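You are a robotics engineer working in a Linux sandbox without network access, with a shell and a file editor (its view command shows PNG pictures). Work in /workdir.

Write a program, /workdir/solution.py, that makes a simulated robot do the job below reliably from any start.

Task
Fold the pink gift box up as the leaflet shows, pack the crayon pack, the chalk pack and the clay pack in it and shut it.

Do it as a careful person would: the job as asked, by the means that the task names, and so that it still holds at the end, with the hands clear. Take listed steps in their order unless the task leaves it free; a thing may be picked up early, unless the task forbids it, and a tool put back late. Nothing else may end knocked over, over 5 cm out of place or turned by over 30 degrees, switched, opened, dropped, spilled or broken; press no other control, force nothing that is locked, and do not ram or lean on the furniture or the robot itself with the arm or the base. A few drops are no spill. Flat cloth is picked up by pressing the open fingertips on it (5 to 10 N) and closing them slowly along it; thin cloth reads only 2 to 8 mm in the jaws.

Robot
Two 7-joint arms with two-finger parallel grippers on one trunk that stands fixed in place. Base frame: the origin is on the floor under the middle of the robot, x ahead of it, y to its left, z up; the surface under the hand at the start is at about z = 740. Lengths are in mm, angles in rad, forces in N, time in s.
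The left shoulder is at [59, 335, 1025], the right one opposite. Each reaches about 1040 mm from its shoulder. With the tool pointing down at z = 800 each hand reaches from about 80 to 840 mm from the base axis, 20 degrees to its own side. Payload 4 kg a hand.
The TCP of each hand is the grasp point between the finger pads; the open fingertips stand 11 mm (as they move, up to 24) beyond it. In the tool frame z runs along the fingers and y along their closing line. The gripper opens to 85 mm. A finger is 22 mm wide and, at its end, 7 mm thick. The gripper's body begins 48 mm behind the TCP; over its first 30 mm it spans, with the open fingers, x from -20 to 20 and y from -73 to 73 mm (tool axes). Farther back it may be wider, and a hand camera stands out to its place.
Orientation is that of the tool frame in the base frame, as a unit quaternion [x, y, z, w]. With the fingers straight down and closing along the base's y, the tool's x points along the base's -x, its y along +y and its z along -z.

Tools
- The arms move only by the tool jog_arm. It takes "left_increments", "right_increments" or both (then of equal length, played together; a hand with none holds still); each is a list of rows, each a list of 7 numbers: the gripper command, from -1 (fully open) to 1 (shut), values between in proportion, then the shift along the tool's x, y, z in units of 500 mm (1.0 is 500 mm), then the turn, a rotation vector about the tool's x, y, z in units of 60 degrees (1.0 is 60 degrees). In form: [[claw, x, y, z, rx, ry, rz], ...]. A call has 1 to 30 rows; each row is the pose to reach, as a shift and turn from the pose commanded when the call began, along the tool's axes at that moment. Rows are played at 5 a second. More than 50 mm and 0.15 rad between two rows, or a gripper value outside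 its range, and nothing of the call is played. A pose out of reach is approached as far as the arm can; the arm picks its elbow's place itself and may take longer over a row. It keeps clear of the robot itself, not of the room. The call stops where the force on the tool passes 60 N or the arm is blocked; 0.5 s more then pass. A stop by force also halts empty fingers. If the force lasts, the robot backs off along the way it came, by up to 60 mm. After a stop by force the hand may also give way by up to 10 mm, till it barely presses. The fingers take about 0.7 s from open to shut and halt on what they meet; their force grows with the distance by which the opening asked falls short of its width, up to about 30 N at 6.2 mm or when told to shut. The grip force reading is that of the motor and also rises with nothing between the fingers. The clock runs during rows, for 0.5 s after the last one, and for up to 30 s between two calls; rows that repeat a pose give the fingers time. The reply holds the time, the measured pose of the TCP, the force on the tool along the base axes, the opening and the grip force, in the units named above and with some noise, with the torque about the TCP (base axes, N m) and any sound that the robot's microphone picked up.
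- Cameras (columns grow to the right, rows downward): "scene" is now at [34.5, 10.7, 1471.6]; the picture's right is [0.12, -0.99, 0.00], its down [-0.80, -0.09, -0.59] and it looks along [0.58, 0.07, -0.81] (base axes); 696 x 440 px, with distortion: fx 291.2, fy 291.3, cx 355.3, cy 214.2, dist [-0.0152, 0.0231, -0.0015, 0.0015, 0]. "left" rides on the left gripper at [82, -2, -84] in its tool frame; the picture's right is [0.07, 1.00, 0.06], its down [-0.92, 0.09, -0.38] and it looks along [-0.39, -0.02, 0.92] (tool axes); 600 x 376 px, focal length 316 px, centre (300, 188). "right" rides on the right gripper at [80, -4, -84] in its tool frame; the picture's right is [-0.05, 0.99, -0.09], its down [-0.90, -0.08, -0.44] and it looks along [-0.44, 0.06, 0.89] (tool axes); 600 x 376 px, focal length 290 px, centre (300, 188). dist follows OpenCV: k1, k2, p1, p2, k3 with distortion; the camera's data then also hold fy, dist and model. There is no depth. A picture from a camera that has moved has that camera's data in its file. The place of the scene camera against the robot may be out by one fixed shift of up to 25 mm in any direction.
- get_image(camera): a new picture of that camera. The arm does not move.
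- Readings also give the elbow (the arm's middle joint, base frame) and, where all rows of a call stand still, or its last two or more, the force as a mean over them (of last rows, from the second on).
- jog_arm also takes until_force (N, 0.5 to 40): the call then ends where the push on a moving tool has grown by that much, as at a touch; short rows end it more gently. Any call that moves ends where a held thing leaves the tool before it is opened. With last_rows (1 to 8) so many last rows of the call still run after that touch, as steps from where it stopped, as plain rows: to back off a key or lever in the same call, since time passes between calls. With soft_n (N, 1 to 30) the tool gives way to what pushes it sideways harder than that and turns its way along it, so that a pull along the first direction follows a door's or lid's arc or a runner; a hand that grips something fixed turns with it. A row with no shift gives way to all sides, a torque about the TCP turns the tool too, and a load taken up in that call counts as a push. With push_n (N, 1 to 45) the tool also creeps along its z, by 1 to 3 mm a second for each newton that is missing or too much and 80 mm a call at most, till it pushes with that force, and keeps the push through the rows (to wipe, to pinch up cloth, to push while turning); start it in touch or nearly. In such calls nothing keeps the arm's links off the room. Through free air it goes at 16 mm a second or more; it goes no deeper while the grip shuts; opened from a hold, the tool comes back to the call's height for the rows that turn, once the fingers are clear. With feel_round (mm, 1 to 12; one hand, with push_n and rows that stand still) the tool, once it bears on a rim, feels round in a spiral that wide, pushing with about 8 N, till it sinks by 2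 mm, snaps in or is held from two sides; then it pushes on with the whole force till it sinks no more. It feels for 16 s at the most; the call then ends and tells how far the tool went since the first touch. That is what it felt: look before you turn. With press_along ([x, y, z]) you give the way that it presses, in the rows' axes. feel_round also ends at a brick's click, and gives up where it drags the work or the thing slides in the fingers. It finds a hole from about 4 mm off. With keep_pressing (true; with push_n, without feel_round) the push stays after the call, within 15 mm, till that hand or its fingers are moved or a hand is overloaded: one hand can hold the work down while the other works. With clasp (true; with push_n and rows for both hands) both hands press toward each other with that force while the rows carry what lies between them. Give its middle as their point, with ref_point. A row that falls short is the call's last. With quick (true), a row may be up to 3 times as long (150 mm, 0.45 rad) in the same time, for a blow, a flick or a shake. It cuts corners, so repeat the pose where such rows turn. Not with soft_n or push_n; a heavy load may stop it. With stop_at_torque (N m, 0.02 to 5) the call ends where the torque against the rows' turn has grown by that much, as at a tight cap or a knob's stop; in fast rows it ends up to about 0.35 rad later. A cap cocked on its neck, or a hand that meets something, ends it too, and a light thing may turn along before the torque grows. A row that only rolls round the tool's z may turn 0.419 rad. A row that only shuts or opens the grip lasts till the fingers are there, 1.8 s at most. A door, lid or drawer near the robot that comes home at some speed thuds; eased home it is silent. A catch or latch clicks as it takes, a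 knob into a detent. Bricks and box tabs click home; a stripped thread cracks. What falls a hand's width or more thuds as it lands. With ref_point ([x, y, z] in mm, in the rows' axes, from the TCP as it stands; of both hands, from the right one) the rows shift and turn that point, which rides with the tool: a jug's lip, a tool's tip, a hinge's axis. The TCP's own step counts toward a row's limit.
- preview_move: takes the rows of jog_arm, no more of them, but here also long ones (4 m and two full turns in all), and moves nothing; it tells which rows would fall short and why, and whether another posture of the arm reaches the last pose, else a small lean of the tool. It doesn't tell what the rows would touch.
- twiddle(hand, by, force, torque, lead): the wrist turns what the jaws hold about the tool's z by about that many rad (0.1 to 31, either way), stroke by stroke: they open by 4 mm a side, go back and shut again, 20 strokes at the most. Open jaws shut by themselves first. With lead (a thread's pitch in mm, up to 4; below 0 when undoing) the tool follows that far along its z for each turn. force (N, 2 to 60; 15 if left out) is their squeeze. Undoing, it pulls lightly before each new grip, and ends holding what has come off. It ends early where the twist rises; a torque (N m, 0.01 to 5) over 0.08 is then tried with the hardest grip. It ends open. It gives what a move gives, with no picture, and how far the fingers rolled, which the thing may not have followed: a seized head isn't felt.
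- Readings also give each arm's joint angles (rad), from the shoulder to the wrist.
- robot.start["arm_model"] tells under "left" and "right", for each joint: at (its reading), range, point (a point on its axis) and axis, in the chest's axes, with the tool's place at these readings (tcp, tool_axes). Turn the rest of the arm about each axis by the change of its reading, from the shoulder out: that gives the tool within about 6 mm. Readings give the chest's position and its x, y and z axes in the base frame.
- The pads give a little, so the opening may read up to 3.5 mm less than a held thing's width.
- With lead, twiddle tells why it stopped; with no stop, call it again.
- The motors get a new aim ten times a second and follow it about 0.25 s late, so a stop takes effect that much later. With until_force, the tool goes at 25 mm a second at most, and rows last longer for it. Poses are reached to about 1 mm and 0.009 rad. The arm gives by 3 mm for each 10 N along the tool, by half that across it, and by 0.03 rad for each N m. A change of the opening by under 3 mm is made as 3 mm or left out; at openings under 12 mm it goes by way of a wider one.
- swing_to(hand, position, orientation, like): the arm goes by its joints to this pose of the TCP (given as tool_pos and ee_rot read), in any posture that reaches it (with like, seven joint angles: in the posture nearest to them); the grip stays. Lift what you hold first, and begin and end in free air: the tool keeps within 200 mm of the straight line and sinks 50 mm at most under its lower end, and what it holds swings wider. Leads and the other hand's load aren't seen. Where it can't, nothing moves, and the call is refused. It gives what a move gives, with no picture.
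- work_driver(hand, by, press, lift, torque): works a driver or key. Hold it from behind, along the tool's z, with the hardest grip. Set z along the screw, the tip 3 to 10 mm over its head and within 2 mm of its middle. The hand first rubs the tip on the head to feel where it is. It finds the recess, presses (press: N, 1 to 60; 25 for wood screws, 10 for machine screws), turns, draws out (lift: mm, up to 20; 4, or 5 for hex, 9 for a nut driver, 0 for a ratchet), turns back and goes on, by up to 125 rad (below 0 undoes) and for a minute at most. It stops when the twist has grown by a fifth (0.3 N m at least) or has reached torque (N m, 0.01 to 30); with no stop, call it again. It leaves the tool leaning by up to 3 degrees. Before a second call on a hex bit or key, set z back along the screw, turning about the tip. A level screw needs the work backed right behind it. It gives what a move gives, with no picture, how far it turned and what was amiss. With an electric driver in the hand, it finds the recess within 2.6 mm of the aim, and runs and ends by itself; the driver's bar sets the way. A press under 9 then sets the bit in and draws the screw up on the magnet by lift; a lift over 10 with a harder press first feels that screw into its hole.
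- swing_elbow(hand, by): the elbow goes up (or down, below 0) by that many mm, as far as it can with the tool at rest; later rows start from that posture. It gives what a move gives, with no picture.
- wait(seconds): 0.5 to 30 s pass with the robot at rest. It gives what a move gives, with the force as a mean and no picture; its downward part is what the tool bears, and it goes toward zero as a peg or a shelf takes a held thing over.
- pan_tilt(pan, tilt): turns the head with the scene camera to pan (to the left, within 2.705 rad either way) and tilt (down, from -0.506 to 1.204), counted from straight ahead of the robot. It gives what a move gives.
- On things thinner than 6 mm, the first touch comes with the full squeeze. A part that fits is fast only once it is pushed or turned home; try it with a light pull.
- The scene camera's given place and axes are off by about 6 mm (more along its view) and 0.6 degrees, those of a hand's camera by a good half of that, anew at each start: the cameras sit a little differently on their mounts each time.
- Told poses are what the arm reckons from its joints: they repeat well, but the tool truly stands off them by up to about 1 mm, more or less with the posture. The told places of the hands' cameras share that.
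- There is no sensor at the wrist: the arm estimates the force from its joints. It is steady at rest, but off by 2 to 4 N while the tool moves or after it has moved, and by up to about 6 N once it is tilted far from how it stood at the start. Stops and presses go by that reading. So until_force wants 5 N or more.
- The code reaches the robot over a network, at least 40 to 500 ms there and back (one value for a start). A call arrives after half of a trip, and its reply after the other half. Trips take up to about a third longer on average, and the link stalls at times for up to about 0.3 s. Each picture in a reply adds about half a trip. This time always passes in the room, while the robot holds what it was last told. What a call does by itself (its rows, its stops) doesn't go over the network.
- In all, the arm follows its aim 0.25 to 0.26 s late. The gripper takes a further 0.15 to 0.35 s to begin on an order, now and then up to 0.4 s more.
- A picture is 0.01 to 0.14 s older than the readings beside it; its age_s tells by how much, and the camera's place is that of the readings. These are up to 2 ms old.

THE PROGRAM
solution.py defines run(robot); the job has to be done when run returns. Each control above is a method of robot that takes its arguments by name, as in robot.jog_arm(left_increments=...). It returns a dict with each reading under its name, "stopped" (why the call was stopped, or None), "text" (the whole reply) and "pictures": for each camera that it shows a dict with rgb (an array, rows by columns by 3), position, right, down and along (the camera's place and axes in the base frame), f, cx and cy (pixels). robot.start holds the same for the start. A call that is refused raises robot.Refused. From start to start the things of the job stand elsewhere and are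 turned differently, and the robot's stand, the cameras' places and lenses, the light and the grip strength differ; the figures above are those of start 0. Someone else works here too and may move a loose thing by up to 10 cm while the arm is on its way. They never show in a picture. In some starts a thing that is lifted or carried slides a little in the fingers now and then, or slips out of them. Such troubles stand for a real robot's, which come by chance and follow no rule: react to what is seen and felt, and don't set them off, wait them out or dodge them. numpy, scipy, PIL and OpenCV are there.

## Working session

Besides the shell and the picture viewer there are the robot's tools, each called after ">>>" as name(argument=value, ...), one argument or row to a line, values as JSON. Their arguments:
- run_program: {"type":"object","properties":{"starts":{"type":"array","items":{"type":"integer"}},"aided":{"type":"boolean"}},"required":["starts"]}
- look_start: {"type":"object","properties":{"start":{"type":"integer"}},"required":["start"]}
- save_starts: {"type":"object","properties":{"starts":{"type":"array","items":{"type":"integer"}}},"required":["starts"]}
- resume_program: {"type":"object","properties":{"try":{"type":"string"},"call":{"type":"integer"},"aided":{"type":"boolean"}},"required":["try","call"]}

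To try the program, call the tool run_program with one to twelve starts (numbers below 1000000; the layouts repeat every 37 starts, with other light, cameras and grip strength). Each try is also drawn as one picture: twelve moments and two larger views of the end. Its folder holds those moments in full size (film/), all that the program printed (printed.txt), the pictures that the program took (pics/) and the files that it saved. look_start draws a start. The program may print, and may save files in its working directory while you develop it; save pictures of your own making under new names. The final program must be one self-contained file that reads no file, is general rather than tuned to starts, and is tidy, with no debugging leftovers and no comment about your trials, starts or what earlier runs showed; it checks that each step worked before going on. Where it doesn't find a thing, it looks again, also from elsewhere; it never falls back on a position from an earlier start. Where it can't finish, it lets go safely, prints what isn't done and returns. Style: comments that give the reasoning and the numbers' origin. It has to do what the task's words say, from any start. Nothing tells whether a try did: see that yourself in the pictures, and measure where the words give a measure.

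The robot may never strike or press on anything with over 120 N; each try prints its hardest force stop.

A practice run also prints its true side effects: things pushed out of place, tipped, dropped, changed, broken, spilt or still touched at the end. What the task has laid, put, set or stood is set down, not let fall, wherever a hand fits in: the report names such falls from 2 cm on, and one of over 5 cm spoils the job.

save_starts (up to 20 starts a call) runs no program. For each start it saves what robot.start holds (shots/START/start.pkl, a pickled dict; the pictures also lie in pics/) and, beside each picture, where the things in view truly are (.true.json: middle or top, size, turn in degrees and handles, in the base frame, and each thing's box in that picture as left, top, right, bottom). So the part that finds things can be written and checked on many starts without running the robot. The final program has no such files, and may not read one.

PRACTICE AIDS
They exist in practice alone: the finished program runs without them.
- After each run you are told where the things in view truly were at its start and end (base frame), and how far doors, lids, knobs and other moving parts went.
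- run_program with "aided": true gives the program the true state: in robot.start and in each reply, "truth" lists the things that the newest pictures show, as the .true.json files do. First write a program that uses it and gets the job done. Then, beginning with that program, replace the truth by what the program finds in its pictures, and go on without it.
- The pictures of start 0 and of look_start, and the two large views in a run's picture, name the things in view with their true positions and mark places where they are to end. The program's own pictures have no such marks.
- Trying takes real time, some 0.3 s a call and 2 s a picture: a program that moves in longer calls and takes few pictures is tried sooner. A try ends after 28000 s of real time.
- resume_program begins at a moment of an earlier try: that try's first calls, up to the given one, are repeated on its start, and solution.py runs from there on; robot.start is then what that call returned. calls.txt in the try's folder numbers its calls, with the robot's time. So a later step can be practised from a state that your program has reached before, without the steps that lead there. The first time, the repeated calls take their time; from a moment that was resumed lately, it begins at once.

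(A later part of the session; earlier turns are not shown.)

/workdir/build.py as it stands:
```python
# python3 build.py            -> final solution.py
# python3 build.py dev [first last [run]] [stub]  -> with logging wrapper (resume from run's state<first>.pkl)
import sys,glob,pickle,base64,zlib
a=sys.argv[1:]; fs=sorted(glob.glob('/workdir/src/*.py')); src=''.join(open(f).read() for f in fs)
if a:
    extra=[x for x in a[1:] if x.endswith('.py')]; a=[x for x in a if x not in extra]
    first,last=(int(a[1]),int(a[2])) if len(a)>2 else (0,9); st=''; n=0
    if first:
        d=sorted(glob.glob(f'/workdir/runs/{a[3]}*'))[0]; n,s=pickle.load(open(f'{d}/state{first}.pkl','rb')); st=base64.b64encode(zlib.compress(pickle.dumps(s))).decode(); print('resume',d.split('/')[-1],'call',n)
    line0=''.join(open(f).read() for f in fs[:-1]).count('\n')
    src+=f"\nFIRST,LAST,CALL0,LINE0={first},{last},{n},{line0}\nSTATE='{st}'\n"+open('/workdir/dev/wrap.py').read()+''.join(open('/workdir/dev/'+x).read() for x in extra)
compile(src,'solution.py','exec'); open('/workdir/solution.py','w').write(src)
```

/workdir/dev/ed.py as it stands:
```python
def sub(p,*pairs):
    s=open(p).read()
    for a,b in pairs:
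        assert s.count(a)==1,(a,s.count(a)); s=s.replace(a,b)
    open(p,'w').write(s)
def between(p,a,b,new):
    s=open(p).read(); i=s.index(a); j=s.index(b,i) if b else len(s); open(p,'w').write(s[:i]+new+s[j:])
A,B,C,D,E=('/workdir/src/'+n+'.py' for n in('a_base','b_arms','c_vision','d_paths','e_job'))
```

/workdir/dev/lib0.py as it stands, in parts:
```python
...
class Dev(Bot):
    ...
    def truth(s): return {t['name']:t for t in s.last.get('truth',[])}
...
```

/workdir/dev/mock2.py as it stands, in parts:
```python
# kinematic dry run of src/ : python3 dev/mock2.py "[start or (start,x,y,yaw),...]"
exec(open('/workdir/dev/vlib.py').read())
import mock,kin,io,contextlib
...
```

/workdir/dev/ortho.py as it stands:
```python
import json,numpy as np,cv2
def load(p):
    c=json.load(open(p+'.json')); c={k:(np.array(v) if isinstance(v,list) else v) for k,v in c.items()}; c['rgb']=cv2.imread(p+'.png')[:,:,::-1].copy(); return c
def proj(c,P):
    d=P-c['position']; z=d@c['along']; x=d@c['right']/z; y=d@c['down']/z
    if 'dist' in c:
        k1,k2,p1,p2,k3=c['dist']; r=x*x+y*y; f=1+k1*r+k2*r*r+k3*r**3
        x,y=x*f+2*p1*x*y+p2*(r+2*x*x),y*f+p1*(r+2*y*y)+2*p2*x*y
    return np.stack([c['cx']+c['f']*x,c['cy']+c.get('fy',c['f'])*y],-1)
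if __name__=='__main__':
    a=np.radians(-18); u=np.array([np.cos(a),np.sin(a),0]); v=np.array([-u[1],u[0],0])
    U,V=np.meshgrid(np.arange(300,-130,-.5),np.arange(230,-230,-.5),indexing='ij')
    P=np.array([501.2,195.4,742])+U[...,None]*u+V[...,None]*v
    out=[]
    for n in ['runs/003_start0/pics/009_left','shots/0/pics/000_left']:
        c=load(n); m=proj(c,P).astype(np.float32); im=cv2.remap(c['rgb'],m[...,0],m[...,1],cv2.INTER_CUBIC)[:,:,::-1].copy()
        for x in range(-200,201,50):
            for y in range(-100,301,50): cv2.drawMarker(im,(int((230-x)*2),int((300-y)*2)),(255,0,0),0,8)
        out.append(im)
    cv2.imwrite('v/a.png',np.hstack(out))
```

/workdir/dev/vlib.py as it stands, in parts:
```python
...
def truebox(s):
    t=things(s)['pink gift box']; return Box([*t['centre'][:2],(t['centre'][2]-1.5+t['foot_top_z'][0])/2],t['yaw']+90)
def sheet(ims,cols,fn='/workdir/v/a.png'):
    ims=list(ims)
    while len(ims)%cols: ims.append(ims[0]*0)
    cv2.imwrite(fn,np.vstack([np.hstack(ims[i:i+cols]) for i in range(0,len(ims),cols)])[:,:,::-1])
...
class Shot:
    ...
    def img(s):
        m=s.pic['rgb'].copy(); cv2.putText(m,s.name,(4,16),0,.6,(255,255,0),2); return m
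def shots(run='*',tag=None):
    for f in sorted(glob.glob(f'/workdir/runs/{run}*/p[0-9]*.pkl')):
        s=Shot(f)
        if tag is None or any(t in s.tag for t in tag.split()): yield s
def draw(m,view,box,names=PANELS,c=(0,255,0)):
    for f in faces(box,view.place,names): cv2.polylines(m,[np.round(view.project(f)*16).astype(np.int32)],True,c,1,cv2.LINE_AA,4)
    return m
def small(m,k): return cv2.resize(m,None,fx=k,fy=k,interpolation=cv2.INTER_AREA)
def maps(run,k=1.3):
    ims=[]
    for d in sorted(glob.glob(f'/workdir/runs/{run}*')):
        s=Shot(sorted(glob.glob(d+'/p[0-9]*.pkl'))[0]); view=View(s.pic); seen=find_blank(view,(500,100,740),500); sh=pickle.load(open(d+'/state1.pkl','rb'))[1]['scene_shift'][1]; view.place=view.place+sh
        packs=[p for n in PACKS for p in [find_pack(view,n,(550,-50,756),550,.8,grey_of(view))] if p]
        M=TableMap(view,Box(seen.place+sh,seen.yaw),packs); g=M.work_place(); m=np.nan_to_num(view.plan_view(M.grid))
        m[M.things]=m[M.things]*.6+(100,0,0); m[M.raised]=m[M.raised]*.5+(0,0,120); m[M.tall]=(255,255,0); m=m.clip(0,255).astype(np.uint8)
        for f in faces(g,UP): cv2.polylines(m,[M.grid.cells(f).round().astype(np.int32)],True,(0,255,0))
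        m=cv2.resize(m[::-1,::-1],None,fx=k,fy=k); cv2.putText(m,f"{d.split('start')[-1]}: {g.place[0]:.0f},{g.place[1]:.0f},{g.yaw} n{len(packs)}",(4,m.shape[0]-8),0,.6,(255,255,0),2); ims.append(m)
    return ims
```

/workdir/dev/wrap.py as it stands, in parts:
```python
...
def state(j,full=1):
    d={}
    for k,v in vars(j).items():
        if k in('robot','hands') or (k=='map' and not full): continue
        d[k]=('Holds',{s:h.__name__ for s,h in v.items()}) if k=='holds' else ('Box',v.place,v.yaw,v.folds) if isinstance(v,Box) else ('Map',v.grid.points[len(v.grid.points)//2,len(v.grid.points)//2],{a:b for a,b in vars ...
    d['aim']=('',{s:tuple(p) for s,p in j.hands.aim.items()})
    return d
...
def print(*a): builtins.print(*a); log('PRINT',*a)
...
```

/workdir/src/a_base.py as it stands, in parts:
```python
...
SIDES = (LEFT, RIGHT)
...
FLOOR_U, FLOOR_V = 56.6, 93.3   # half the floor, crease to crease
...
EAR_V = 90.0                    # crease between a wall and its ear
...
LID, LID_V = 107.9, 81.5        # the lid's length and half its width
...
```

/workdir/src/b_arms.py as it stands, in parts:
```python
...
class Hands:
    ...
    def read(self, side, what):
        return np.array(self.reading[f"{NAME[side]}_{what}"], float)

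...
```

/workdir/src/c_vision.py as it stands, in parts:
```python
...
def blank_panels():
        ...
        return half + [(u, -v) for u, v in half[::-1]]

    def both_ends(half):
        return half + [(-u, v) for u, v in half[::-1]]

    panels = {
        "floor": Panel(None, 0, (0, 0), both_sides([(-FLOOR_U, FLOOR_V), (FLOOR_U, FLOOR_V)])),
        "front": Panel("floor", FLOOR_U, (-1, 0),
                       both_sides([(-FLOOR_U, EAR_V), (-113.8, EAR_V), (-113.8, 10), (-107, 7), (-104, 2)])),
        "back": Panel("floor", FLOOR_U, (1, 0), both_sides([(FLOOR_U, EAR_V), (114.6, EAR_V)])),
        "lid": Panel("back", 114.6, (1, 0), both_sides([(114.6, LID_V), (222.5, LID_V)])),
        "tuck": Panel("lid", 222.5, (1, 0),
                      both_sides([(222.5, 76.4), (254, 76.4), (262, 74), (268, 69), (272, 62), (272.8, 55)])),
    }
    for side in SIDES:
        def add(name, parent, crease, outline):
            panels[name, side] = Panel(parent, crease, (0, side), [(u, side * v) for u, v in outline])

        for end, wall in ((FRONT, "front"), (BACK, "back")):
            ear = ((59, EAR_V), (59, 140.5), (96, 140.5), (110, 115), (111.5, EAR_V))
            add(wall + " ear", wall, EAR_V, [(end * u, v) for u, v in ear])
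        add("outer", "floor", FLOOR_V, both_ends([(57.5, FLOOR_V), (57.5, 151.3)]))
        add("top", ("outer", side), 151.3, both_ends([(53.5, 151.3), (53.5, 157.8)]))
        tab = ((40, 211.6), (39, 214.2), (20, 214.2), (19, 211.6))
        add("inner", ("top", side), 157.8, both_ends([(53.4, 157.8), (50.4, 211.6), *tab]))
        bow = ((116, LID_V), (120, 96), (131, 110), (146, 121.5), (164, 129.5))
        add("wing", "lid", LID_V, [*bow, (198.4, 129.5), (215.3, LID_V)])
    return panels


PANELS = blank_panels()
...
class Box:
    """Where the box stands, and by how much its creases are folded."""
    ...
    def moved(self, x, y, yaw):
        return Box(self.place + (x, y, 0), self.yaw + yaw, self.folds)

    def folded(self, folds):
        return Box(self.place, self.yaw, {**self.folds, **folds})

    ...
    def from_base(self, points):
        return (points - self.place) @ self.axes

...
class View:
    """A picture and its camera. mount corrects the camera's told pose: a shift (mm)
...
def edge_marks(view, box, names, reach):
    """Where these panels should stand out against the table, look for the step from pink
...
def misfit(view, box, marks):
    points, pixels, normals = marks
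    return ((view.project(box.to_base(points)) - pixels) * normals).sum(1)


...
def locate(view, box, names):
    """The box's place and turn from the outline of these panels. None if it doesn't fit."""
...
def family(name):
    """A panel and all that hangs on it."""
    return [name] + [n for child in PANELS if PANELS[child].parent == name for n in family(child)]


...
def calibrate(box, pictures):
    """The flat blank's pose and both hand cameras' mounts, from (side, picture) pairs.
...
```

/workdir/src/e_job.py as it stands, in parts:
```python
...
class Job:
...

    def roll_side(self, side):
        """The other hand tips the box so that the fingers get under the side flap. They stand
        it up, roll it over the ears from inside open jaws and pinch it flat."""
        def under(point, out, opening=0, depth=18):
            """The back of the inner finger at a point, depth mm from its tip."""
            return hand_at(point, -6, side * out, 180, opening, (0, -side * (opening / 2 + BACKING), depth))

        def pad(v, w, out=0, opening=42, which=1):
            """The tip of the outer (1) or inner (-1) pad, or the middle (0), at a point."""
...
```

View /workdir/v/a.png

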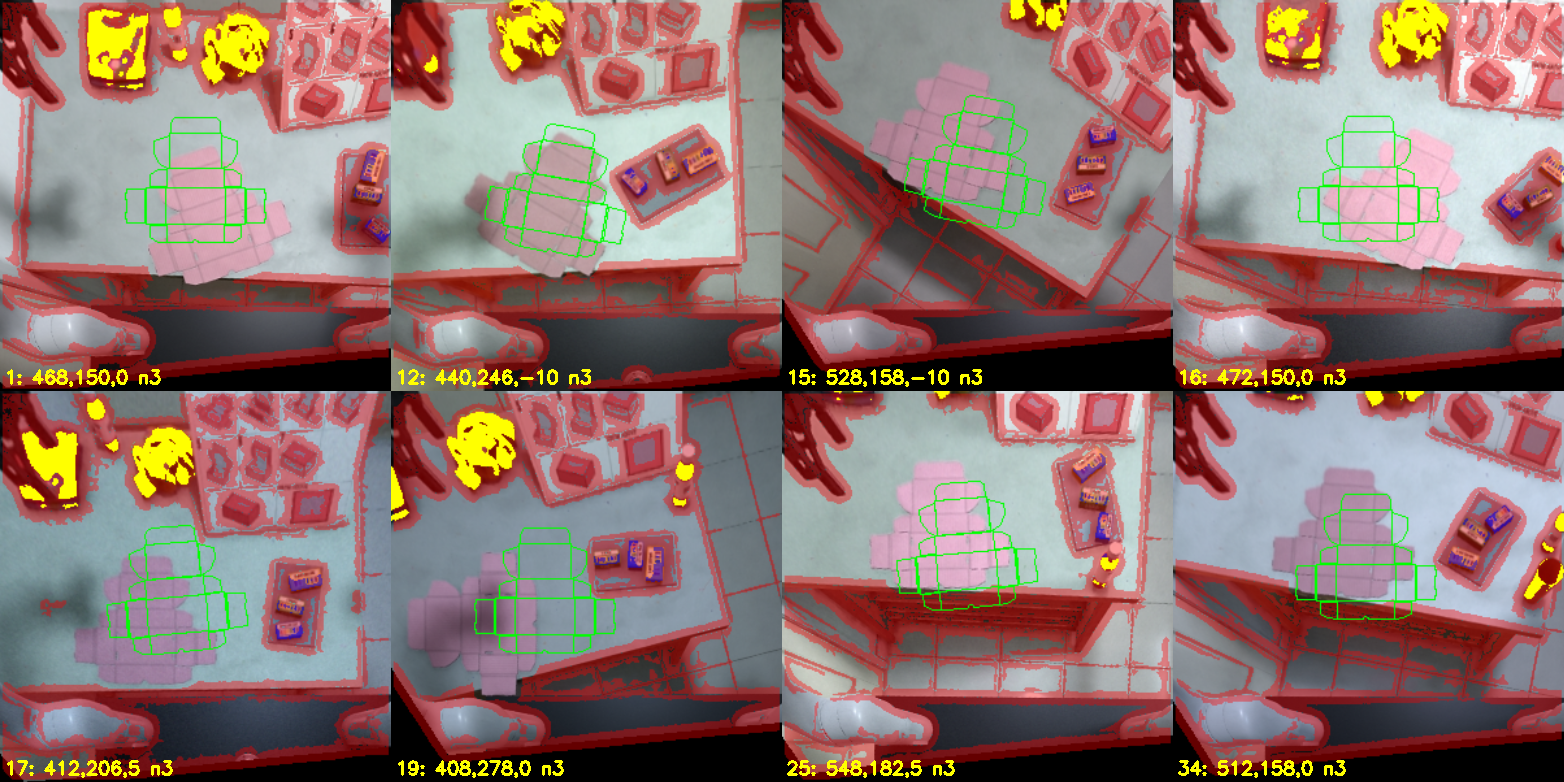

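```bash
cd /workdir && sed -i 's/else (0,9)/else (0,99)/' build.py && cat > /tmp/a.py <<'EOF'
exec(open('/workdir/dev/vlib.py').read())
for d in sorted(glob.glob('runs/056*')):
    st=pickle.load(open(d+'/state1.pkl','rb'))[1]; s=[x for x in shots(d.split('/')[1]+'/','measure')][:1]
    print(d[-7:],st['mounts'][1][1].round(1),st['mounts'][1][-1].round(1),round(st['table'][1]-truebox(int(d.split('start')[1])).place[2],1))
ims=[]; seen={}
for s in shots('056','roll_side'):
    if 'check' not in s.tag: continue
    k=s.name[:6]; seen[k]=seen.get(k,0)+1
    if seen[k]>2: continue
    firm=[*product(("outer", "top"), SIDES), ("inner", s.side),'front','back']
    m=draw(s.img(),s.view,s.true)
    for p in edge_marks(s.view,s.true,firm,6)[1]: cv2.circle(m,tuple(p.round().astype(int)),2,(255,255,0),-1)
    ims.append(small(m,.75))
sheet(ims,4)
EOF
python3 /tmp/a.py; grep -v "get_image\|/press\| press " runs/056_start19/log.txt | sed -n '6,16p;/== 8/,/PRINT/p' | cut -c1-170
```

```text
_start1 [ 1.1 -3.   2.1 -0.1  0.2 -0.1] [-2.5  0.4  9.2  0.2 -0.2 -0.1] 0.0
start12 [-3.2  5.3  6.8 -0.   0.6  0.1] [ 0.4 -1.4  3.7  0.  -0.  -0.4] -0.0
start15 [ 2.9 -0.1 -0.8 -0.4 -0.4  0.4] [ 1.6  0.2  5.1  0.  -0.1  0.1] -0.2
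start16 [-2.9 -4.   7.8 -0.   0.  -0.2] [-1.1 -2.2  6.8 -0.2 -0.1 -0. ] 0.2
start17 [-0.9  0.1  1.1  0.  -0.1 -0.1] [-1.1  0.3  6.2 -0.3  0.4 -0.7] 0.4
start19 [ 1.2 -1.6 -0.   0.2 -0.4  0.1] [2.  4.3 1.9 0.2 0.2 0.4] 0.1
start25 [-0.3 -1.6  1.5  0.1  0.  -0.5] [ 4.  -1.   4.6  0.1 -0.1 -0.1] 0.3
start34 [-2.4  0.7 -1.5  0.   0.4 -0.7] [-1.5 -1.6  2.1 -0.   0.4 -0.4] 0.5
7 22s find_blank_154/scene_view120 pan_tilt: 
8 24s find_blank_154/scene_view121 wait: 
10 28s find_blank_165/approach box3,-17,-7 y89 t0 |l 5,171,200 w0.0 
12 34s lay_out203/drag177 box-11,-16,-7 y64 t0 |l 0,95,27 w0.0 |r 1,-97,25 w0.0 
19 45s lay_out203/drag182 box-23,-82,-7 y31 t0 |l 61,-25,-0 F-1,10,13 w0.0 |r -75,-154,-1 F4,-2,12 w0.0 
20 48s lay_out203/drag185 box1,15,0 y56 t0 |l 6,170,199 w0.0 |r 6,-170,196 w0.0 
22 52s lay_out203/drag177 box-18,0,0 y31 t0 |l 0,95,28 w0.0 |r 1,-97,25 w0.0 
27 61s lay_out203/drag182 box-26,-48,0 y-4 t0 cray-58,-451,15y-22t0 chal3,-322,15y76t0 clay-14,-406,15y-22t0 |l 52,-10,7 F-3,6,12 w0.0 |r -87,-138,7 F4,1,9 w0.0 
28 63s lay_out203/drag185 box4,24,0 y21 t0 |l 5,170,201 w0.0 |r 5,-171,198 w0.0 
30 65s lay_out203/drag177 box-20,9,0 y10 t0 |l 0,94,28 w0.0 |r 1,-96,26 w0.0 
34 72s lay_out203/drag182 box-23,-4,0 y-3 t0 cray44,-400,15y-5t0 chal67,-259,15y-87t0 clay74,-345,15y-5t0 |l 26,65,7 F-4,6,14 w0.0 |r -39,-116,7 F3,1,8 w0.0 
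== 8 roll_side 1 call 120
121 333s roll_side343/approach |l 3,235,59 w0.0 
122 334s roll_side344 |l 2,235,19 w0.0 
123 337s roll_side345 box-3,-5,11 y0 t13 RO=12 |r -61,-50,34 w3.2 
124 339s roll_side346 |l 2,203,19 w0.0 
125 341s roll_side347 box-3,-2,0 y0 t0 LI=6 LT=7 RO=1 LO=13 |r -60,-43,22 F-3,-3,11 w2.9 
126 344s roll_side348 box-2,-2,0 y0 t0 LO=83 |l 1,102,97 w0.0 
127 346s roll_side351 LI=4 LT=5 LO=85 |l 2,123,80 w42.4 
128 349s roll_side352 LT=79 LI=11 LO=91 lbe=96 |l 0,77,53 w42.4 |r -59,-43,22 F-2,-1,8 w2.9 
129 352s roll_side353 LI=49 LT=98 lfe=92 lbe=90 |l -1,75,7 w42.8 
130 358s roll_side354 wait: box-2,-1,0 y0 t0 LO=89 lfe=90 
131 361s roll_side356 box-2,0,1 y0 t3 LI=107 LT=70 F=89 |l -1,88,6 w12.3 
132 363s roll_side357 box-2,-1,1 y0 t3 LI=110 |l -1,90,6 w9.1 
133 366s roll_side359 box-2,-1,0 y0 t0 LI=102 LT=78 F=87 B=84 |l 0,90,7 w23.9 
134 368s roll_side360 |l -1,90,74 w0.0 
137 372s roll_side366 |l 0,90,75 w0.0 
138 374s look130/approach B=88 |l 5,170,200 w0.0 
  CHECK {('outer', 1): np.float64(90.0)}
PRINT Trying again: the box does not look as it should.
```

View /workdir/v/a.png

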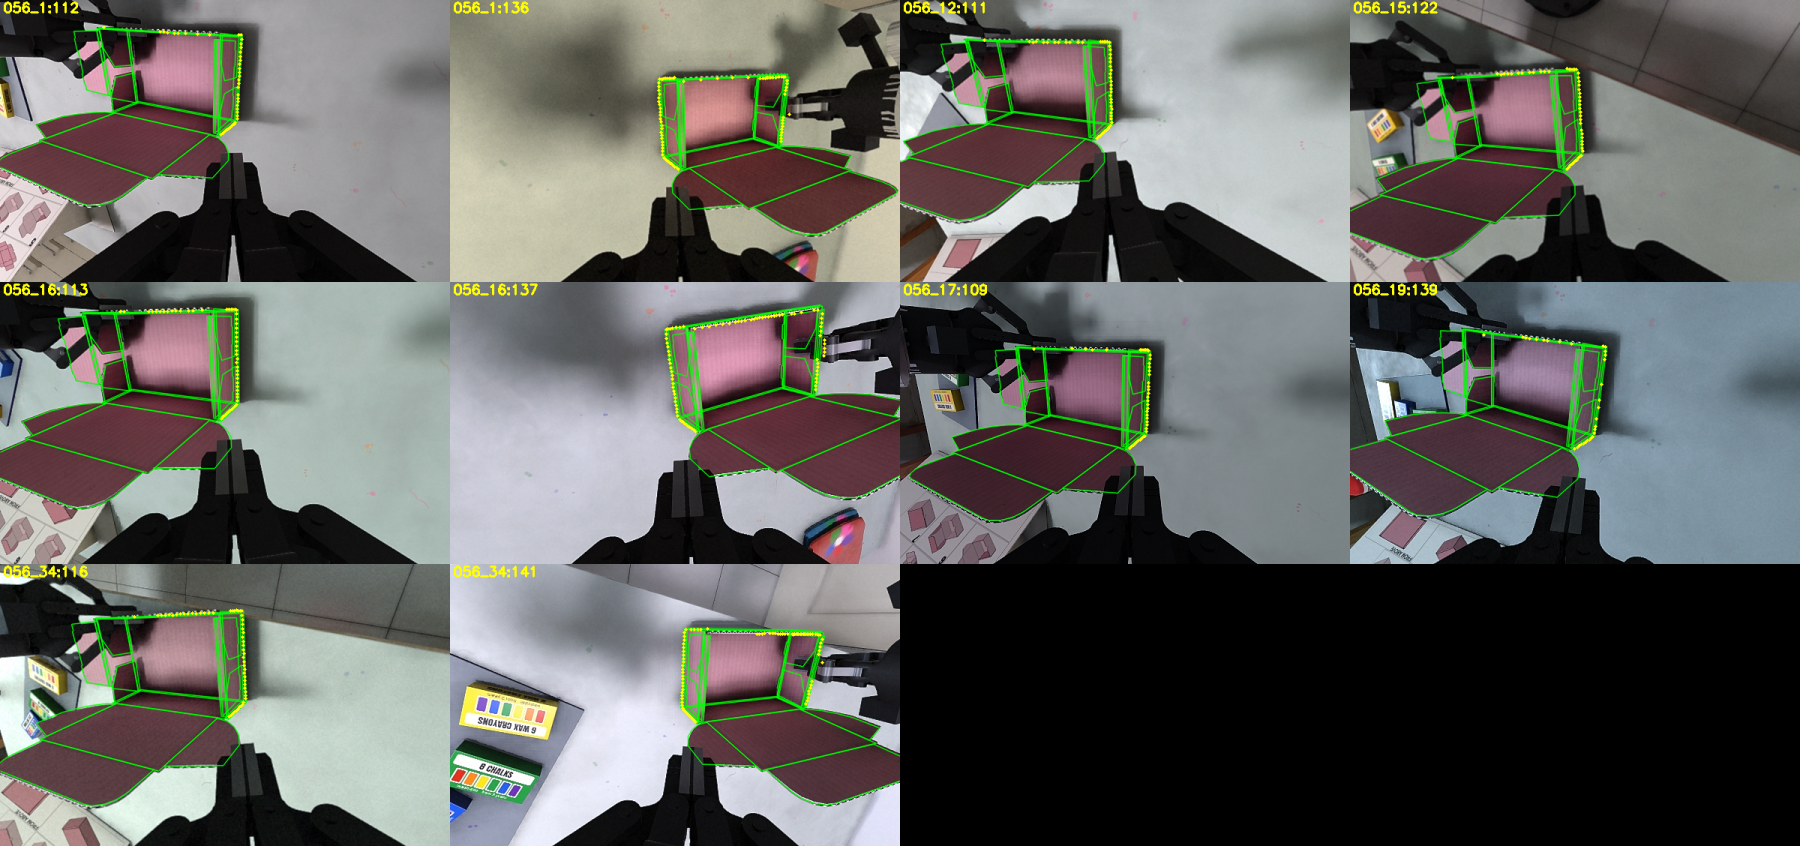

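```bash
cd /workdir && cat > dev/bundle.py <<'EOF'
exec(open('/workdir/dev/vlib.py').read())
from scipy.sparse import lil_matrix
runs=sorted(glob.glob('/workdir/runs/05[56]*')); obs=[]; keys={}
P0=dict(PANELS)
for r,d in enumerate(runs):
    st=pickle.load(open(d+'/state1.pkl','rb'))[1]; S=[s for s in map(Shot,sorted(glob.glob(d+'/p0[0-6]*.pkl'))) if 'measure' in s.tag][:6]
    box=Box(*st['box'][1:3]); tb=Box(np.mean([s.true.place for s in S],0),np.mean([s.true.yaw for s in S]))
    box,mounts=calibrate(box,[(s.side,s.pic) for s in S]); print(d[-7:],tb.from_base(box.place).round(1),round(box.yaw-tb.yaw,2),mounts[1][2].round(1),mounts[-1][2].round(1))
    for s in S:
        v=View(s.pic,mounts[s.side]); pts,pix,nor=edge_marks(v,box,PANELS,3); ks=[]; outs=[]
        for p in pts:
            best=(9,)
            for n,pan in PANELS.items():
                c=np.array(pan.outline,float)
                for a,b in zip(c,np.roll(c,-1,0)):
                    t=np.clip((p[:2]-a)@(b-a)/((b-a)@(b-a)),0,1); e=np.linalg.norm(a+t*(b-a)-p[:2])
                    if e<best[0]:
                        o=np.array([b[1]-a[1],a[0]-b[0]]); o/=np.linalg.norm(o)*np.sign(cv2.contourArea(c.astype(np.float32),oriented=True)); m=(a+b)/2
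                        best=(e,(n[0] if type(n)==tuple else n,round(m[0]),abs(round(m[1]))),o)
            ks.append(keys.setdefault(best[1],len(keys))); outs.append([*best[2],0])
        obs.append((r,s.side,s.pic,tb,pts,pix,nor,np.array(ks),np.array(outs)))
R=len(runs); sp=np.r_[.4,.4,.25,np.tile([3,3,4,.4,.4,.4],2)]
def res(x):
    X=x[:15*R].reshape(R,15)*sp; off=x[15*R:]
    return np.concatenate([misfit(View(pic,X[r,3:9] if side==1 else X[r,9:]),tb.moved(*X[r,:3]),(pts+off[ks,None]*outs,pix,nor))/2 for r,side,pic,tb,pts,pix,nor,ks,outs in obs]+[x[:15*R],off/3])
o=least_squares(res,np.zeros(15*R+len(keys)),loss='soft_l1'); X=o.x[:15*R].reshape(R,15)*sp
print('mean',X.mean(0).round(2),'rms px',2*np.median(abs(o.fun)))
n=np.bincount(np.concatenate([b[7] for b in obs]))
print('; '.join(f'{k}:{o.x[15*R+i]:.1f}' for k,i in sorted(keys.items()) if n[i]>20))
EOF
export OMP_NUM_THREADS=2; time python3 dev/bundle.py
```

```text
start30 [1.2 0.1 0. ] -0.09 6.1 7.5
_start1 [-0.4 -0.2  0. ] 0.18 2.1 9.2
start12 [ 0.1 -0.   0. ] 0.76 6.9 3.7
start15 [-0.4 -1.6  0. ] 0.16 -0.8 5.1
start16 [-0.6 -1.  -0. ] -0.48 7.8 6.8
start17 [-0.4  1.   0. ] -0.02 1.1 6.2
start19 [-0.2 -0.1  0. ] 0.31 -0.1 2.0
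start25 [ 0.2  0.6 -0. ] -0.12 1.5 4.6
start34 [-0.2 -0.2  0. ] 0.92 -1.5 2.1
mean [ 0.01  0.07  0.16 -0.96  0.25 -1.47  0.02  0.04 -0.14  0.16  1.18  1.4
  0.06  0.03 -0.03] rms px 0.1883689259350017
('back ear', 78, 140):2.2; ('back ear', 103, 128):1.7; ('back ear', 111, 102):0.9; ('front', -114, 50):1.1; ('front ear', -111, 102):1.3; ('front ear', -103, 128):2.0; ('front ear', -78, 140):2.2; ('inner', -52, 185):0.8; ('inner', -45, 212):2.8; ('inner', -30, 214):3.0; ('inner', 0, 212):2.8; ('inner', 30, 214):2.9; ('inner', 45, 212):2.8; ('inner', 52, 185):0.4; ('lid', 169, 82):1.7; ('outer', -58, 122):0.8; ('outer', 58, 122):0.5; ('tuck', 238, 76):1.4; ('tuck', 273, 0):3.7; ('wing', 126, 103):-0.3; ('wing', 138, 116):-0.4; ('wing', 155, 126):1.0; ('wing', 181, 130):1.8; ('wing', 207, 106):2.9
real	0m26.288s
user	0m27.827s
sys	0m0.558s
```

```bash
cd /workdir && python3 - <<'EOF'
exec(open('dev/ed.py').read())
sub(C,('(-113.8, EAR_V), (-113.8, 10), (-107, 7), (-104, 2)','(-114.9, EAR_V), (-114.9, 10), (-108, 7), (-105, 2)'),
('[(222.5, 76.4), (254, 76.4), (262, 74), (268, 69), (272, 62), (272.8, 55)]','[(222.5, 77.8), (256, 77.8), (265, 75.3), (271, 70), (275.5, 63), (276.5, 56)]'),
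('((59, EAR_V), (59, 140.5), (96, 140.5), (110, 115), (111.5, EAR_V))','((59, EAR_V), (59, 142.7), (97, 142.7), (111.2, 116.5), (112.6, EAR_V))'),
('[(57.5, FLOOR_V), (57.5, 151.3)]','[(58.1, FLOOR_V), (58.1, 151.3)]'),('[(53.5, 151.3), (53.5, 157.8)]','[(54, 151.3), (54, 157.8)]'),
('((40, 211.6), (39, 214.2), (20, 214.2), (19, 211.6))','((40.5, 214.4), (39.5, 217.1), (20, 217.1), (19, 214.4))'),('[(53.4, 157.8), (50.4, 211.6), *tab]','[(54, 157.8), (51, 214.4), *tab]'),
('((116, LID_V), (120, 96), (131, 110), (146, 121.5), (164, 129.5))','((116, LID_V), (121, 96), (132, 110.5), (147, 122), (165, 131.3))'),('(198.4, 129.5), (215.3, LID_V)','(201, 131.3), (218.3, LID_V)'))
EOF
export OMP_NUM_THREADS=2; python3 dev/bundle.py | tail -11; cat >> dev/vlib.py <<'EOF'
_cal={}
def recal(s):
    d=s.f.rsplit('/',1)[0]
    if d not in _cal:
        S=[x for x in map(Shot,sorted(glob.glob(d+'/p0[0-6]*.pkl'))) if 'measure' in x.tag][:6]; _cal[d]=calibrate(S[0].true,[(x.side,x.pic) for x in S])[1]
    s.view=View(s.pic,_cal[d][s.side]); return s
EOF
cat > /tmp/a.py <<'EOF'
exec(open('/workdir/dev/vlib.py').read())
piv={}
E={}
for s in shots('05[56]','check measure'):
    if 'measure' in s.tag:
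        for n,t in s.truth.items():
            if 'pivot' in t: piv.setdefault(n[14:].replace('left ','').replace('right ',''),[]).append(abs(s.true.from_base(np.array(t['pivot']))[:2]))
        continue
    if not s.true or len(s.state['holds'][1])==0: continue
    recal(s); rolled=sum(s.box.folds.get(('inner',k))==90 for k in SIDES)
    if abs(s.true.folds.get(('inner',1),0)-90*(rolled>0))>8: continue
    firm=[*product(("outer", "top"), SIDES), ("inner", s.side)]+['front','back']*(rolled>0)
    for k,f in enumerate([firm]+[firm+family('lid')]*(rolled>0)):
        b=locate(s.view,s.box.folded({'lid':1}),f)
        E.setdefault((rolled,s.side,k),[]).append((*s.true.from_base(b.place)[:2],b.yaw-s.true.yaw) if b else [np.nan]*3)
print({k:np.mean(v,0).round(1).tolist() for k,v in piv.items()})
for k,v in E.items(): v=np.array(v); print(k,len(v),np.isnan(v[:,0]).sum(),np.nanmean(v,0).round(1),np.nanstd(v,0).round(1),np.nanmax(abs(v),0).round(1))
EOF
python3 /tmp/a.py
```

```text
_start1 [-0.2 -0.   0. ] 0.17 -2.1 5.2
start12 [ 0.2 -0.2  0. ] 0.7 2.9 -0.2
start15 [-0.3  0.   0. ] 0.18 -4.2 1.3
start16 [-0.5 -0.3 -0. ] -0.48 3.6 2.6
start17 [-0.3  0.5  0. ] 0.0 -2.8 3.1
start19 [-0.2  0.3  0. ] 0.28 -3.9 -1.9
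start25 [ 0.2  0.5 -0. ] -0.12 -2.8 0.8
start34 [-0.1  0.1  0. ] 0.95 -5.7 -2.2
mean [ 0.01  0.11  0.16 -0.96  0.31 -1.72  0.02  0.05 -0.16  0.18  1.28  1.13
  0.07  0.03 -0.03] rms px 0.1895971933856766
('back ear', 78, 143):0.1; ('back ear', 104, 130):-0.0; ('back ear', 112, 103):-0.2; ('front', -115, 50):0.1; ('front ear', -112, 103):0.2; ('front ear', -104, 130):0.2; ('front ear', -78, 143):0.1; ('inner', -52, 186):0.1; ('inner', -46, 214):0.3; ('inner', -30, 217):0.4; ('inner', 0, 214):0.3; ('inner', 30, 217):0.4; ('inner', 46, 214):0.2; ('inner', 52, 186):-0.2; ('outer', -58, 122):0.3; ('outer', 58, 122):-0.0; ('tuck', 239, 78):0.0; ('tuck', 276, 0):0.2; ('wing', 126, 103):0.3; ('wing', 140, 116):-0.2; ('wing', 156, 127):0.3; ('wing', 183, 131):0.2; ('wing', 210, 106):0.2
{'inner wall': [0.9, 158.1], 'wall top': [0.9, 151.3], 'outer wall': [0.4, 93.3], 'back ear': [86.3, 89.8], 'front ear': [86.3, 89.9], 'lid wing': [168.0, 81.7]}
(0, -1, 0) 29 0 [-0.3 -0.3  0.2] [0.4 0.4 0.3] [1.  1.2 1. ]
(0, 1, 0) 21 0 [-0.4  0.3  0.1] [0.5 0.6 0.3] [1.9 1.5 0.6]
(1, 1, 0) 6 0 [ 2.4 -1.3  2.2] [2.9 0.9 2.4] [6.8 2.6 6. ]
(1, 1, 1) 6 1 [ 1.1 -0.8  0.2] [0.5 0.6 0.5] [1.8 1.7 1.1]
(2, -1, 0) 4 0 [ 2.2  0.7 -1.5] [0.4 0.4 0.2] [2.6 1.1 1.8]
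(2, -1, 1) 4 0 [ 0.5  0.8 -0.2] [1.  0.2 1. ] [2.2 1.1 1.9]
```

```bash
cd /workdir && wc -l src/*.py && cat src/a_base.py src/b_arms.py
```

```text
  118 src/a_base.py
  236 src/b_arms.py
  387 src/c_vision.py
   85 src/d_paths.py
  611 src/e_job.py
 1437 total
"""Fold the pink gift box up, pack the crayon, chalk and clay packs and shut it.

The box is a one-piece mailer of 3 mm card. The leaflet's order is: front and back
wall up, ears in, side walls up and rolled over the ears till their tabs sit in the
slots, wings and tuck flap in, lid down. One hand always holds the box while the
other one folds, and pictures or touch confirm each step before the next begins.

Box frame: the origin lies on the table under the middle of the box's floor, u points
to the lid, v to the left and w up. Lengths are in mm and angles in degrees. A side
is +1 (left) or -1 (right) and names a hand as well as a side of the box.

A crease keeps about half of the angle it was bent to, and 0.6 of it after 10 s. So
whatever has to stand at 90 degrees by itself is bent to 145..160 and held there.
"""
from collections import namedtuple
from itertools import product
import re

import cv2
import numpy as np
from scipy import ndimage
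from scipy.spatial.transform import Rotation

LEFT, RIGHT = 1, -1
SIDES = (LEFT, RIGHT)
NAME = {LEFT: "left", RIGHT: "right"}
UP = np.array([0.0, 0.0, 1.0])

# The blank's measures, taken from pictures of it. Creases lie in the card's middle.
CARD = 3.0
MID = CARD / 2
FLOOR_U, FLOOR_V = 56.6, 93.3   # half the floor, crease to crease
WALL = 58.0                     # floor crease to a wall's top
EAR_V = 90.0                    # crease between a wall and its ear
FLAP = 119.0                    # floor crease to the end of a side flap
LID, LID_V = 107.9, 81.5        # the lid's length and half its width
RIM = 61.0                      # height of a rolled side wall
TRIES = 4                       # for each step
SETTLE = 10.0                   # s; a held crease takes no more set after this

# The fingers: half their width, and the thickness of the tip and of the part that
# begins 6 mm behind it.
FINGER, TIP, BACKING = 11.0, 6.5, 13.0
GRIP_DEPTH = 11.0               # how far the fingertips reach below a pack's top

Pose = namedtuple("Pose", "tcp axes opening")


class Trouble(Exception):
    """A step did not work out."""


def sin(angle):
    return np.sin(np.radians(angle))


def cos(angle):
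    return np.cos(np.radians(angle))


def wrap(angle, period=360):
    return (angle + period / 2) % period - period / 2


def turn(axis, angle):
    """Matrix of a turn about a unit axis (Rodrigues' formula)."""
    x, y, z = axis
    k = np.array([[0, -z, y], [z, 0, -x], [-y, x, 0]], float)
    return np.eye(3) + sin(angle) * k + (1 - cos(angle)) * k @ k


def sweep(start, end, step=6):
    """Values after start up to end, at most step apart."""
    return np.linspace(start, end, int(abs(end - start) / step) + 2)[1:]


def leaning(back, left):
    """The box's axes, leant to the left and then to the lid."""
    return turn((0, 1, 0), back) @ turn((1, 0, 0), -left)


def tip_length(opening):
    """TCP to fingertips: they ride on 57.5 mm links, 11 mm when open and 24 when shut."""
    return np.sqrt(57.5 ** 2 - (opening / 2 - 5.5) ** 2) - 33


def hand_at(point, back=0, left=0, spin=180, opening=0, spot=(0, 0, 0)):
    """The pose that brings a spot of the fingers to a point.

    The hand points down, but for its wrist leaning back and to the left. spin is the
    bearing of its camera from u: the jaws close along v at 0 and 180, along u at 90
    and -90. spot counts from between the fingertips, along the leant box axes.
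    """
    lean = leaning(back, left)
    tcp = np.asarray(point, float) + lean @ (UP * tip_length(opening) - spot)
    return Pose(tcp, lean @ turn(UP, spin) @ np.diag([1.0, -1.0, -1.0]), opening)


def shifted(pose, by):
    return pose._replace(tcp=pose.tcp + by)


def drawn_back(pose, by):
    return shifted(pose, -by * pose.axes[:, 2])


def jaws(pose, opening, rows=4):
    """Rows that stand still while the fingers travel (0.7 s from open to shut)."""
    return [pose._replace(opening=opening)] * rows


def touches(pose, points):
    """Whether any of the points lies within the outline of the fingers or the camera."""
    x, y, z = ((points - pose.tcp) @ pose.axes).T
    behind, half = tip_length(pose.opening) - z, pose.opening / 2
    fingers = (abs(x) < 20) & (abs(y) < np.interp(behind, (0, 36, 46, 90), (half + TIP, half + BACKING, half + 35, 73)))
    camera = (behind > 106) & (x > -55) & (x < 100) & (abs(y) < np.where(behind < 155, 25, 47))
    return ((behind > 0) & (fingers | camera)).any()


# ---------------------------------------------------------------- arms

class ArmModel:
    """One arm's kinematics, to try a path out before it is driven."""

    def __init__(self, start, side):
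        model = start["arm_model"][NAME[side]]
        chest, chest_axes = np.array(start["chest position"]), np.array(start["chest axes"])
        self.zero = np.array(model["at"])
        self.low, self.high = np.array(model["range"]).T
        self.points = chest + np.array(model["point"]) @ chest_axes
        self.axes = np.array(model["axis"]) @ chest_axes
        self.axes /= np.linalg.norm(self.axes, axis=1, keepdims=True)
        self.tcp = chest + np.array(model["tcp"]) @ chest_axes
        self.tool = Rotation.from_matrix((np.array(model["tool_axes"]) @ chest_axes).T).as_matrix()

    def forward(self, joints):
        """TCP, tool axes, and each joint's place and axis."""
        rotation, shift, points, axes = np.eye(3), np.zeros(3), [], []
        for point, axis, angle in zip(self.points, self.axes, np.degrees(joints - self.zero)):
            points.append(rotation @ point + shift)
            axes.append(rotation @ axis)
            rotation = rotation @ turn(axis, angle)
            shift = points[-1] - rotation @ point
        return rotation @ self.tcp + shift, rotation @ self.tool, np.array(points), np.array(axes)

    def follow(self, joints, pose):
        """Go to a nearby pose by the least joint motion, as the robot does.

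        Gives the joints, their places and the miss (mm; 0.01 rad counts as 1 mm).
        """
        for _ in range(8):
            tcp, tool, points, axes = self.forward(joints)
            error = np.r_[(pose.tcp - tcp) / 1000, cv2.Rodrigues(pose.axes @ tool.T)[0].ravel()]
            miss = max(1000 * abs(error[:3]).max(), 100 * abs(error[3:]).max())
            if miss < 0.5:
                break
            jacobian = np.vstack([np.cross(axes, tcp - points).T / 1000, axes.T])
            for _ in range(4):
                change = jacobian.T @ np.linalg.solve(jacobian @ jacobian.T + 1e-4 * np.eye(6), error)
                stuck = np.where(change > 0, joints >= self.high, joints <= self.low) & (change != 0)
                if not stuck.any():
                    break
                jacobian[:, stuck] = 0
            joints = np.clip(joints + change / max(1, abs(change).max() / 0.2), self.low, self.high)
        return joints, points, miss

    def strain(self, joints, rows, limit):
        """How near a path comes to what the arm cannot do: 0 is easy, 10 or more fails.

        The search ends early once limit is passed.
        """
        # Room wanted before each joint's ends (rad). A nearly straight elbow has little
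        # reach left, and the arm tends to come out of it with the elbow hanging down.
        room_low = np.array([0.2, 0.2, 0.2, 0.6, 0.2, 0.2, 0.2])
        worst = 0.0
        for pose in rows:
            joints, points, miss = self.follow(joints, pose)
            near = np.maximum(1 - (joints - self.low) / room_low, 1 - (self.high - joints) / 0.2)
            # The robot does not know the room, so keep the elbow high and near the trunk.
            elbow = points[3] - points[1]
            stray = max(0, abs(elbow[1]) - 220, 120 - elbow[2]) / 50
            worst = max(worst, near.clip(0).sum() + stray + (10 + miss if miss > 2 else 0))
            if worst > limit:
                break
        return worst


def rows_between(a, b, count):
    spin = cv2.Rodrigues(a.axes.T @ b.axes)[0]
    return [Pose(a.tcp + (b.tcp - a.tcp) * t, a.axes @ cv2.Rodrigues(spin * t)[0], b.opening)
            for t in np.arange(1, count + 1) / count]


def angle_between(a, b):
    """The turn from one pose to another, in rad."""
    return np.linalg.norm(cv2.Rodrigues(a.axes.T @ b.axes)[0])


def twist_between(a, b):
    """By how much the hand spins about its fingers from one pose to another."""
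    r = a.axes.T @ b.axes
    return np.degrees(np.arctan2(r[0, 1] - r[1, 0], r[0, 0] + r[1, 1]))


def spun(pose, angle):
    return pose._replace(axes=pose.axes @ turn(UP, -angle))


def either_way_round(a, b):
    """Two paths from a to b, since the wrist's last joint has just under one full turn."""
    short = twist_between(a, b)
    twists = (sweep(0, twist, 60) for twist in (short, short - np.copysign(360, short)))
    return [list(map(spun, rows_between(a, spun(b, -short), len(twist)), twist)) for twist in twists]


def cut_into_rows(paths, step=40):
    """Cut paths of equal length into rows under jog_arm's 50 mm and 0.15 rad."""
    rows = [[] for _ in paths]
    for i in range(1, len(paths[0])):
        count = 1 + int(max(max(np.linalg.norm(p[i].tcp - p[i - 1].tcp) / step,
                                angle_between(p[i - 1], p[i]) / 0.13) for p in paths))
        for out, path in zip(rows, paths):
            out += rows_between(path[i - 1], path[i], count)
    return rows


class Hands:
    """Drives the hands through poses in the base frame and keeps the last readings."""

    def __init__(self, robot):
        self.robot = robot
        self.reading = robot.start
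        self.model = {side: ArmModel(robot.start, side) for side in SIDES}
        self.aim = {side: self.pose(side) for side in SIDES}

    def read(self, side, what):
        return np.array(self.reading[f"{NAME[side]}_{what}"], float)

    def pose(self, side):
        return Pose(self.read(side, "tool_pos"), Rotation.from_quat(self.read(side, "ee_rot")).as_matrix(),
                    self.opening(side))

    def opening(self, side):
        return float(np.clip(self.read(side, "opening"), 0, 85))

    def joints(self, side):
        return self.read(side, "joint angles")

    def lift_force(self, side):
        return self.read(side, "contact_force")[2]

    def carries(self, side):
        """Whether something as wide as a pack keeps the jaws from the opening asked."""
        return 25 < self.aim[side].opening < self.opening(side) - 1 < 55

    def wait(self, seconds):
        self.reading = self.robot.wait(seconds=seconds)

    def settle_for_measured(self, side):
        self.aim[side] = self.pose(side)._replace(opening=self.aim[side].opening)

    def increment(self, side, pose):
        tcp, axes, _ = self.aim[side]
        return [float(1 - 2 * pose.opening / 85), *(axes.T @ (pose.tcp - tcp) / 500).tolist(),
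                *(Rotation.from_matrix(axes.T @ pose.axes).as_rotvec() / np.radians(60)).tolist()]

    def move(self, paths, step=40, carrying=False):
        """Drive {side: poses}; step is the longest row, so it sets the speed. A hand that
        is carrying something stays where it loses it."""
        rows = dict(zip(paths, cut_into_rows([[self.aim[s], *paths[s]] for s in paths], step)))
        stops = 0
        while any(rows.values()):
            before, count = dict(self.aim), len(next(iter(rows.values())))
            self.reading = self.robot.jog_arm(
                **{f"{NAME[s]}_increments": [self.increment(s, p) for p in rows[s][:30]] for s in rows})
            stopped = self.reading["stopped"]
            if not stopped:
                for side in rows:
                    self.aim[side], rows[side] = rows[side][:30][-1], rows[side][30:]
                    self.check_arrival(side)
                continue
            for side in SIDES:
                self.settle_for_measured(side)
            stops += 1
            if "left the tool" not in stopped or stops > 8:
                raise Trouble(stopped)
            if carrying and not all(map(self.carries, paths)):
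                return
            # Card that slides off a finger ends a call like this too. Go on from that
            # row, and give the holding hand its press back, which any stop takes away.
            row = re.search(r"row (\d+)", stopped)
            done = min(int(row.group(1)), count) - 1 if row else 0
            rest = [[self.aim[s], *rows.get(s, [before[s]] * count)[done:]] for s in SIDES]
            rows = dict(zip(SIDES, cut_into_rows(rest, 45)))

    def unwind(self, side, pose):
        """Go to a pose in free air with the elbow straight up and the wrist's last joint
        in the half of its range from which the hand can spin to every pose of the job."""
        self.reading = self.robot.swing_to(hand=NAME[side], position=pose.tcp.tolist(),
                                           orientation=Rotation.from_matrix(pose.axes).as_quat().tolist(),
                                           like=[0, 0.4, 0, 1.4, 0, 1.4, -1.5 * side])
        self.settle_for_measured(side)

    def easiest(self, side, paths, handicaps=None, obstacles=np.empty((0, 3))):
        """The index of the path that keeps clear of the obstacles and strains the arm least.
        Of like ones, a shorter or an earlier one wins."""
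        least, choice = np.inf, 0
        for i, path in enumerate(paths):
            rows = cut_into_rows([[self.aim[side], *path]])[0]
            cost = (handicaps[i] if handicaps else 0.01 * i) + 0.02 * len(rows)
            if cost < least:
                cost += 3 * sum(touches(pose, obstacles) for pose in rows)
                cost += self.model[side].strain(self.joints(side), rows, least - cost)
            if cost < least:
                least, choice = cost, i
        return choice

    def press(self, poses, force):
        """Lower {side: pose of first touch} until each hand bears down with this force.

        Arm and fingers give by 0.3 to 0.8 mm for each newton, so 0.35 hardly overshoots.
        """
        self.move({s: [shifted(pose, 12 * UP)] for s, pose in poses.items()})
        free = {s: self.lift_force(s) for s in poses}
        missing = dict.fromkeys(poses, force)
        for _ in range(7):
            poses = {s: shifted(pose, -0.35 * missing[s] * UP) for s, pose in poses.items()}
            self.move({s: [pose] for s, pose in poses.items()}, step=4)
            missing = {s: force + free[s] - self.lift_force(s) for s in poses}
            if max(missing.values()) < 2 + 0.05 * force:
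                return
        raise Trouble("there is nothing to press on")

    def lower(self, side, most):
        """Go straight down until the hand, or what it holds, meets something."""
        rows = [self.increment(side, shifted(self.aim[side], -down * UP)) for down in sweep(0, most, 20)]
        self.reading = self.robot.jog_arm(**{f"{NAME[side]}_increments": rows}, until_force=8)
        for each in SIDES:
            self.settle_for_measured(each)

    def let_go(self, side):
        """Take the load off, open the jaws and draw the fingers back along their length."""
        pose = self.pose(side)
        pose = pose._replace(opening=np.clip(pose.opening + 8, 24, 85))
        self.move({side: [*jaws(pose, pose.opening), drawn_back(pose, 70)]})

    def check_arrival(self, side):
        """A hand that fell short counts on from where it is. Under load it gives way by
        up to 0.9 mm and 0.004 rad for each newton, which is no falling short."""
        load = np.linalg.norm(self.read(side, "contact_force"))
        pose, aim = self.pose(side), self.aim[side]
        if np.linalg.norm(pose.tcp - aim.tcp) > 5 + 0.9 * load or angle_between(pose, aim) > 0.04 + 0.004 * load:
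            self.settle_for_measured(side)
```

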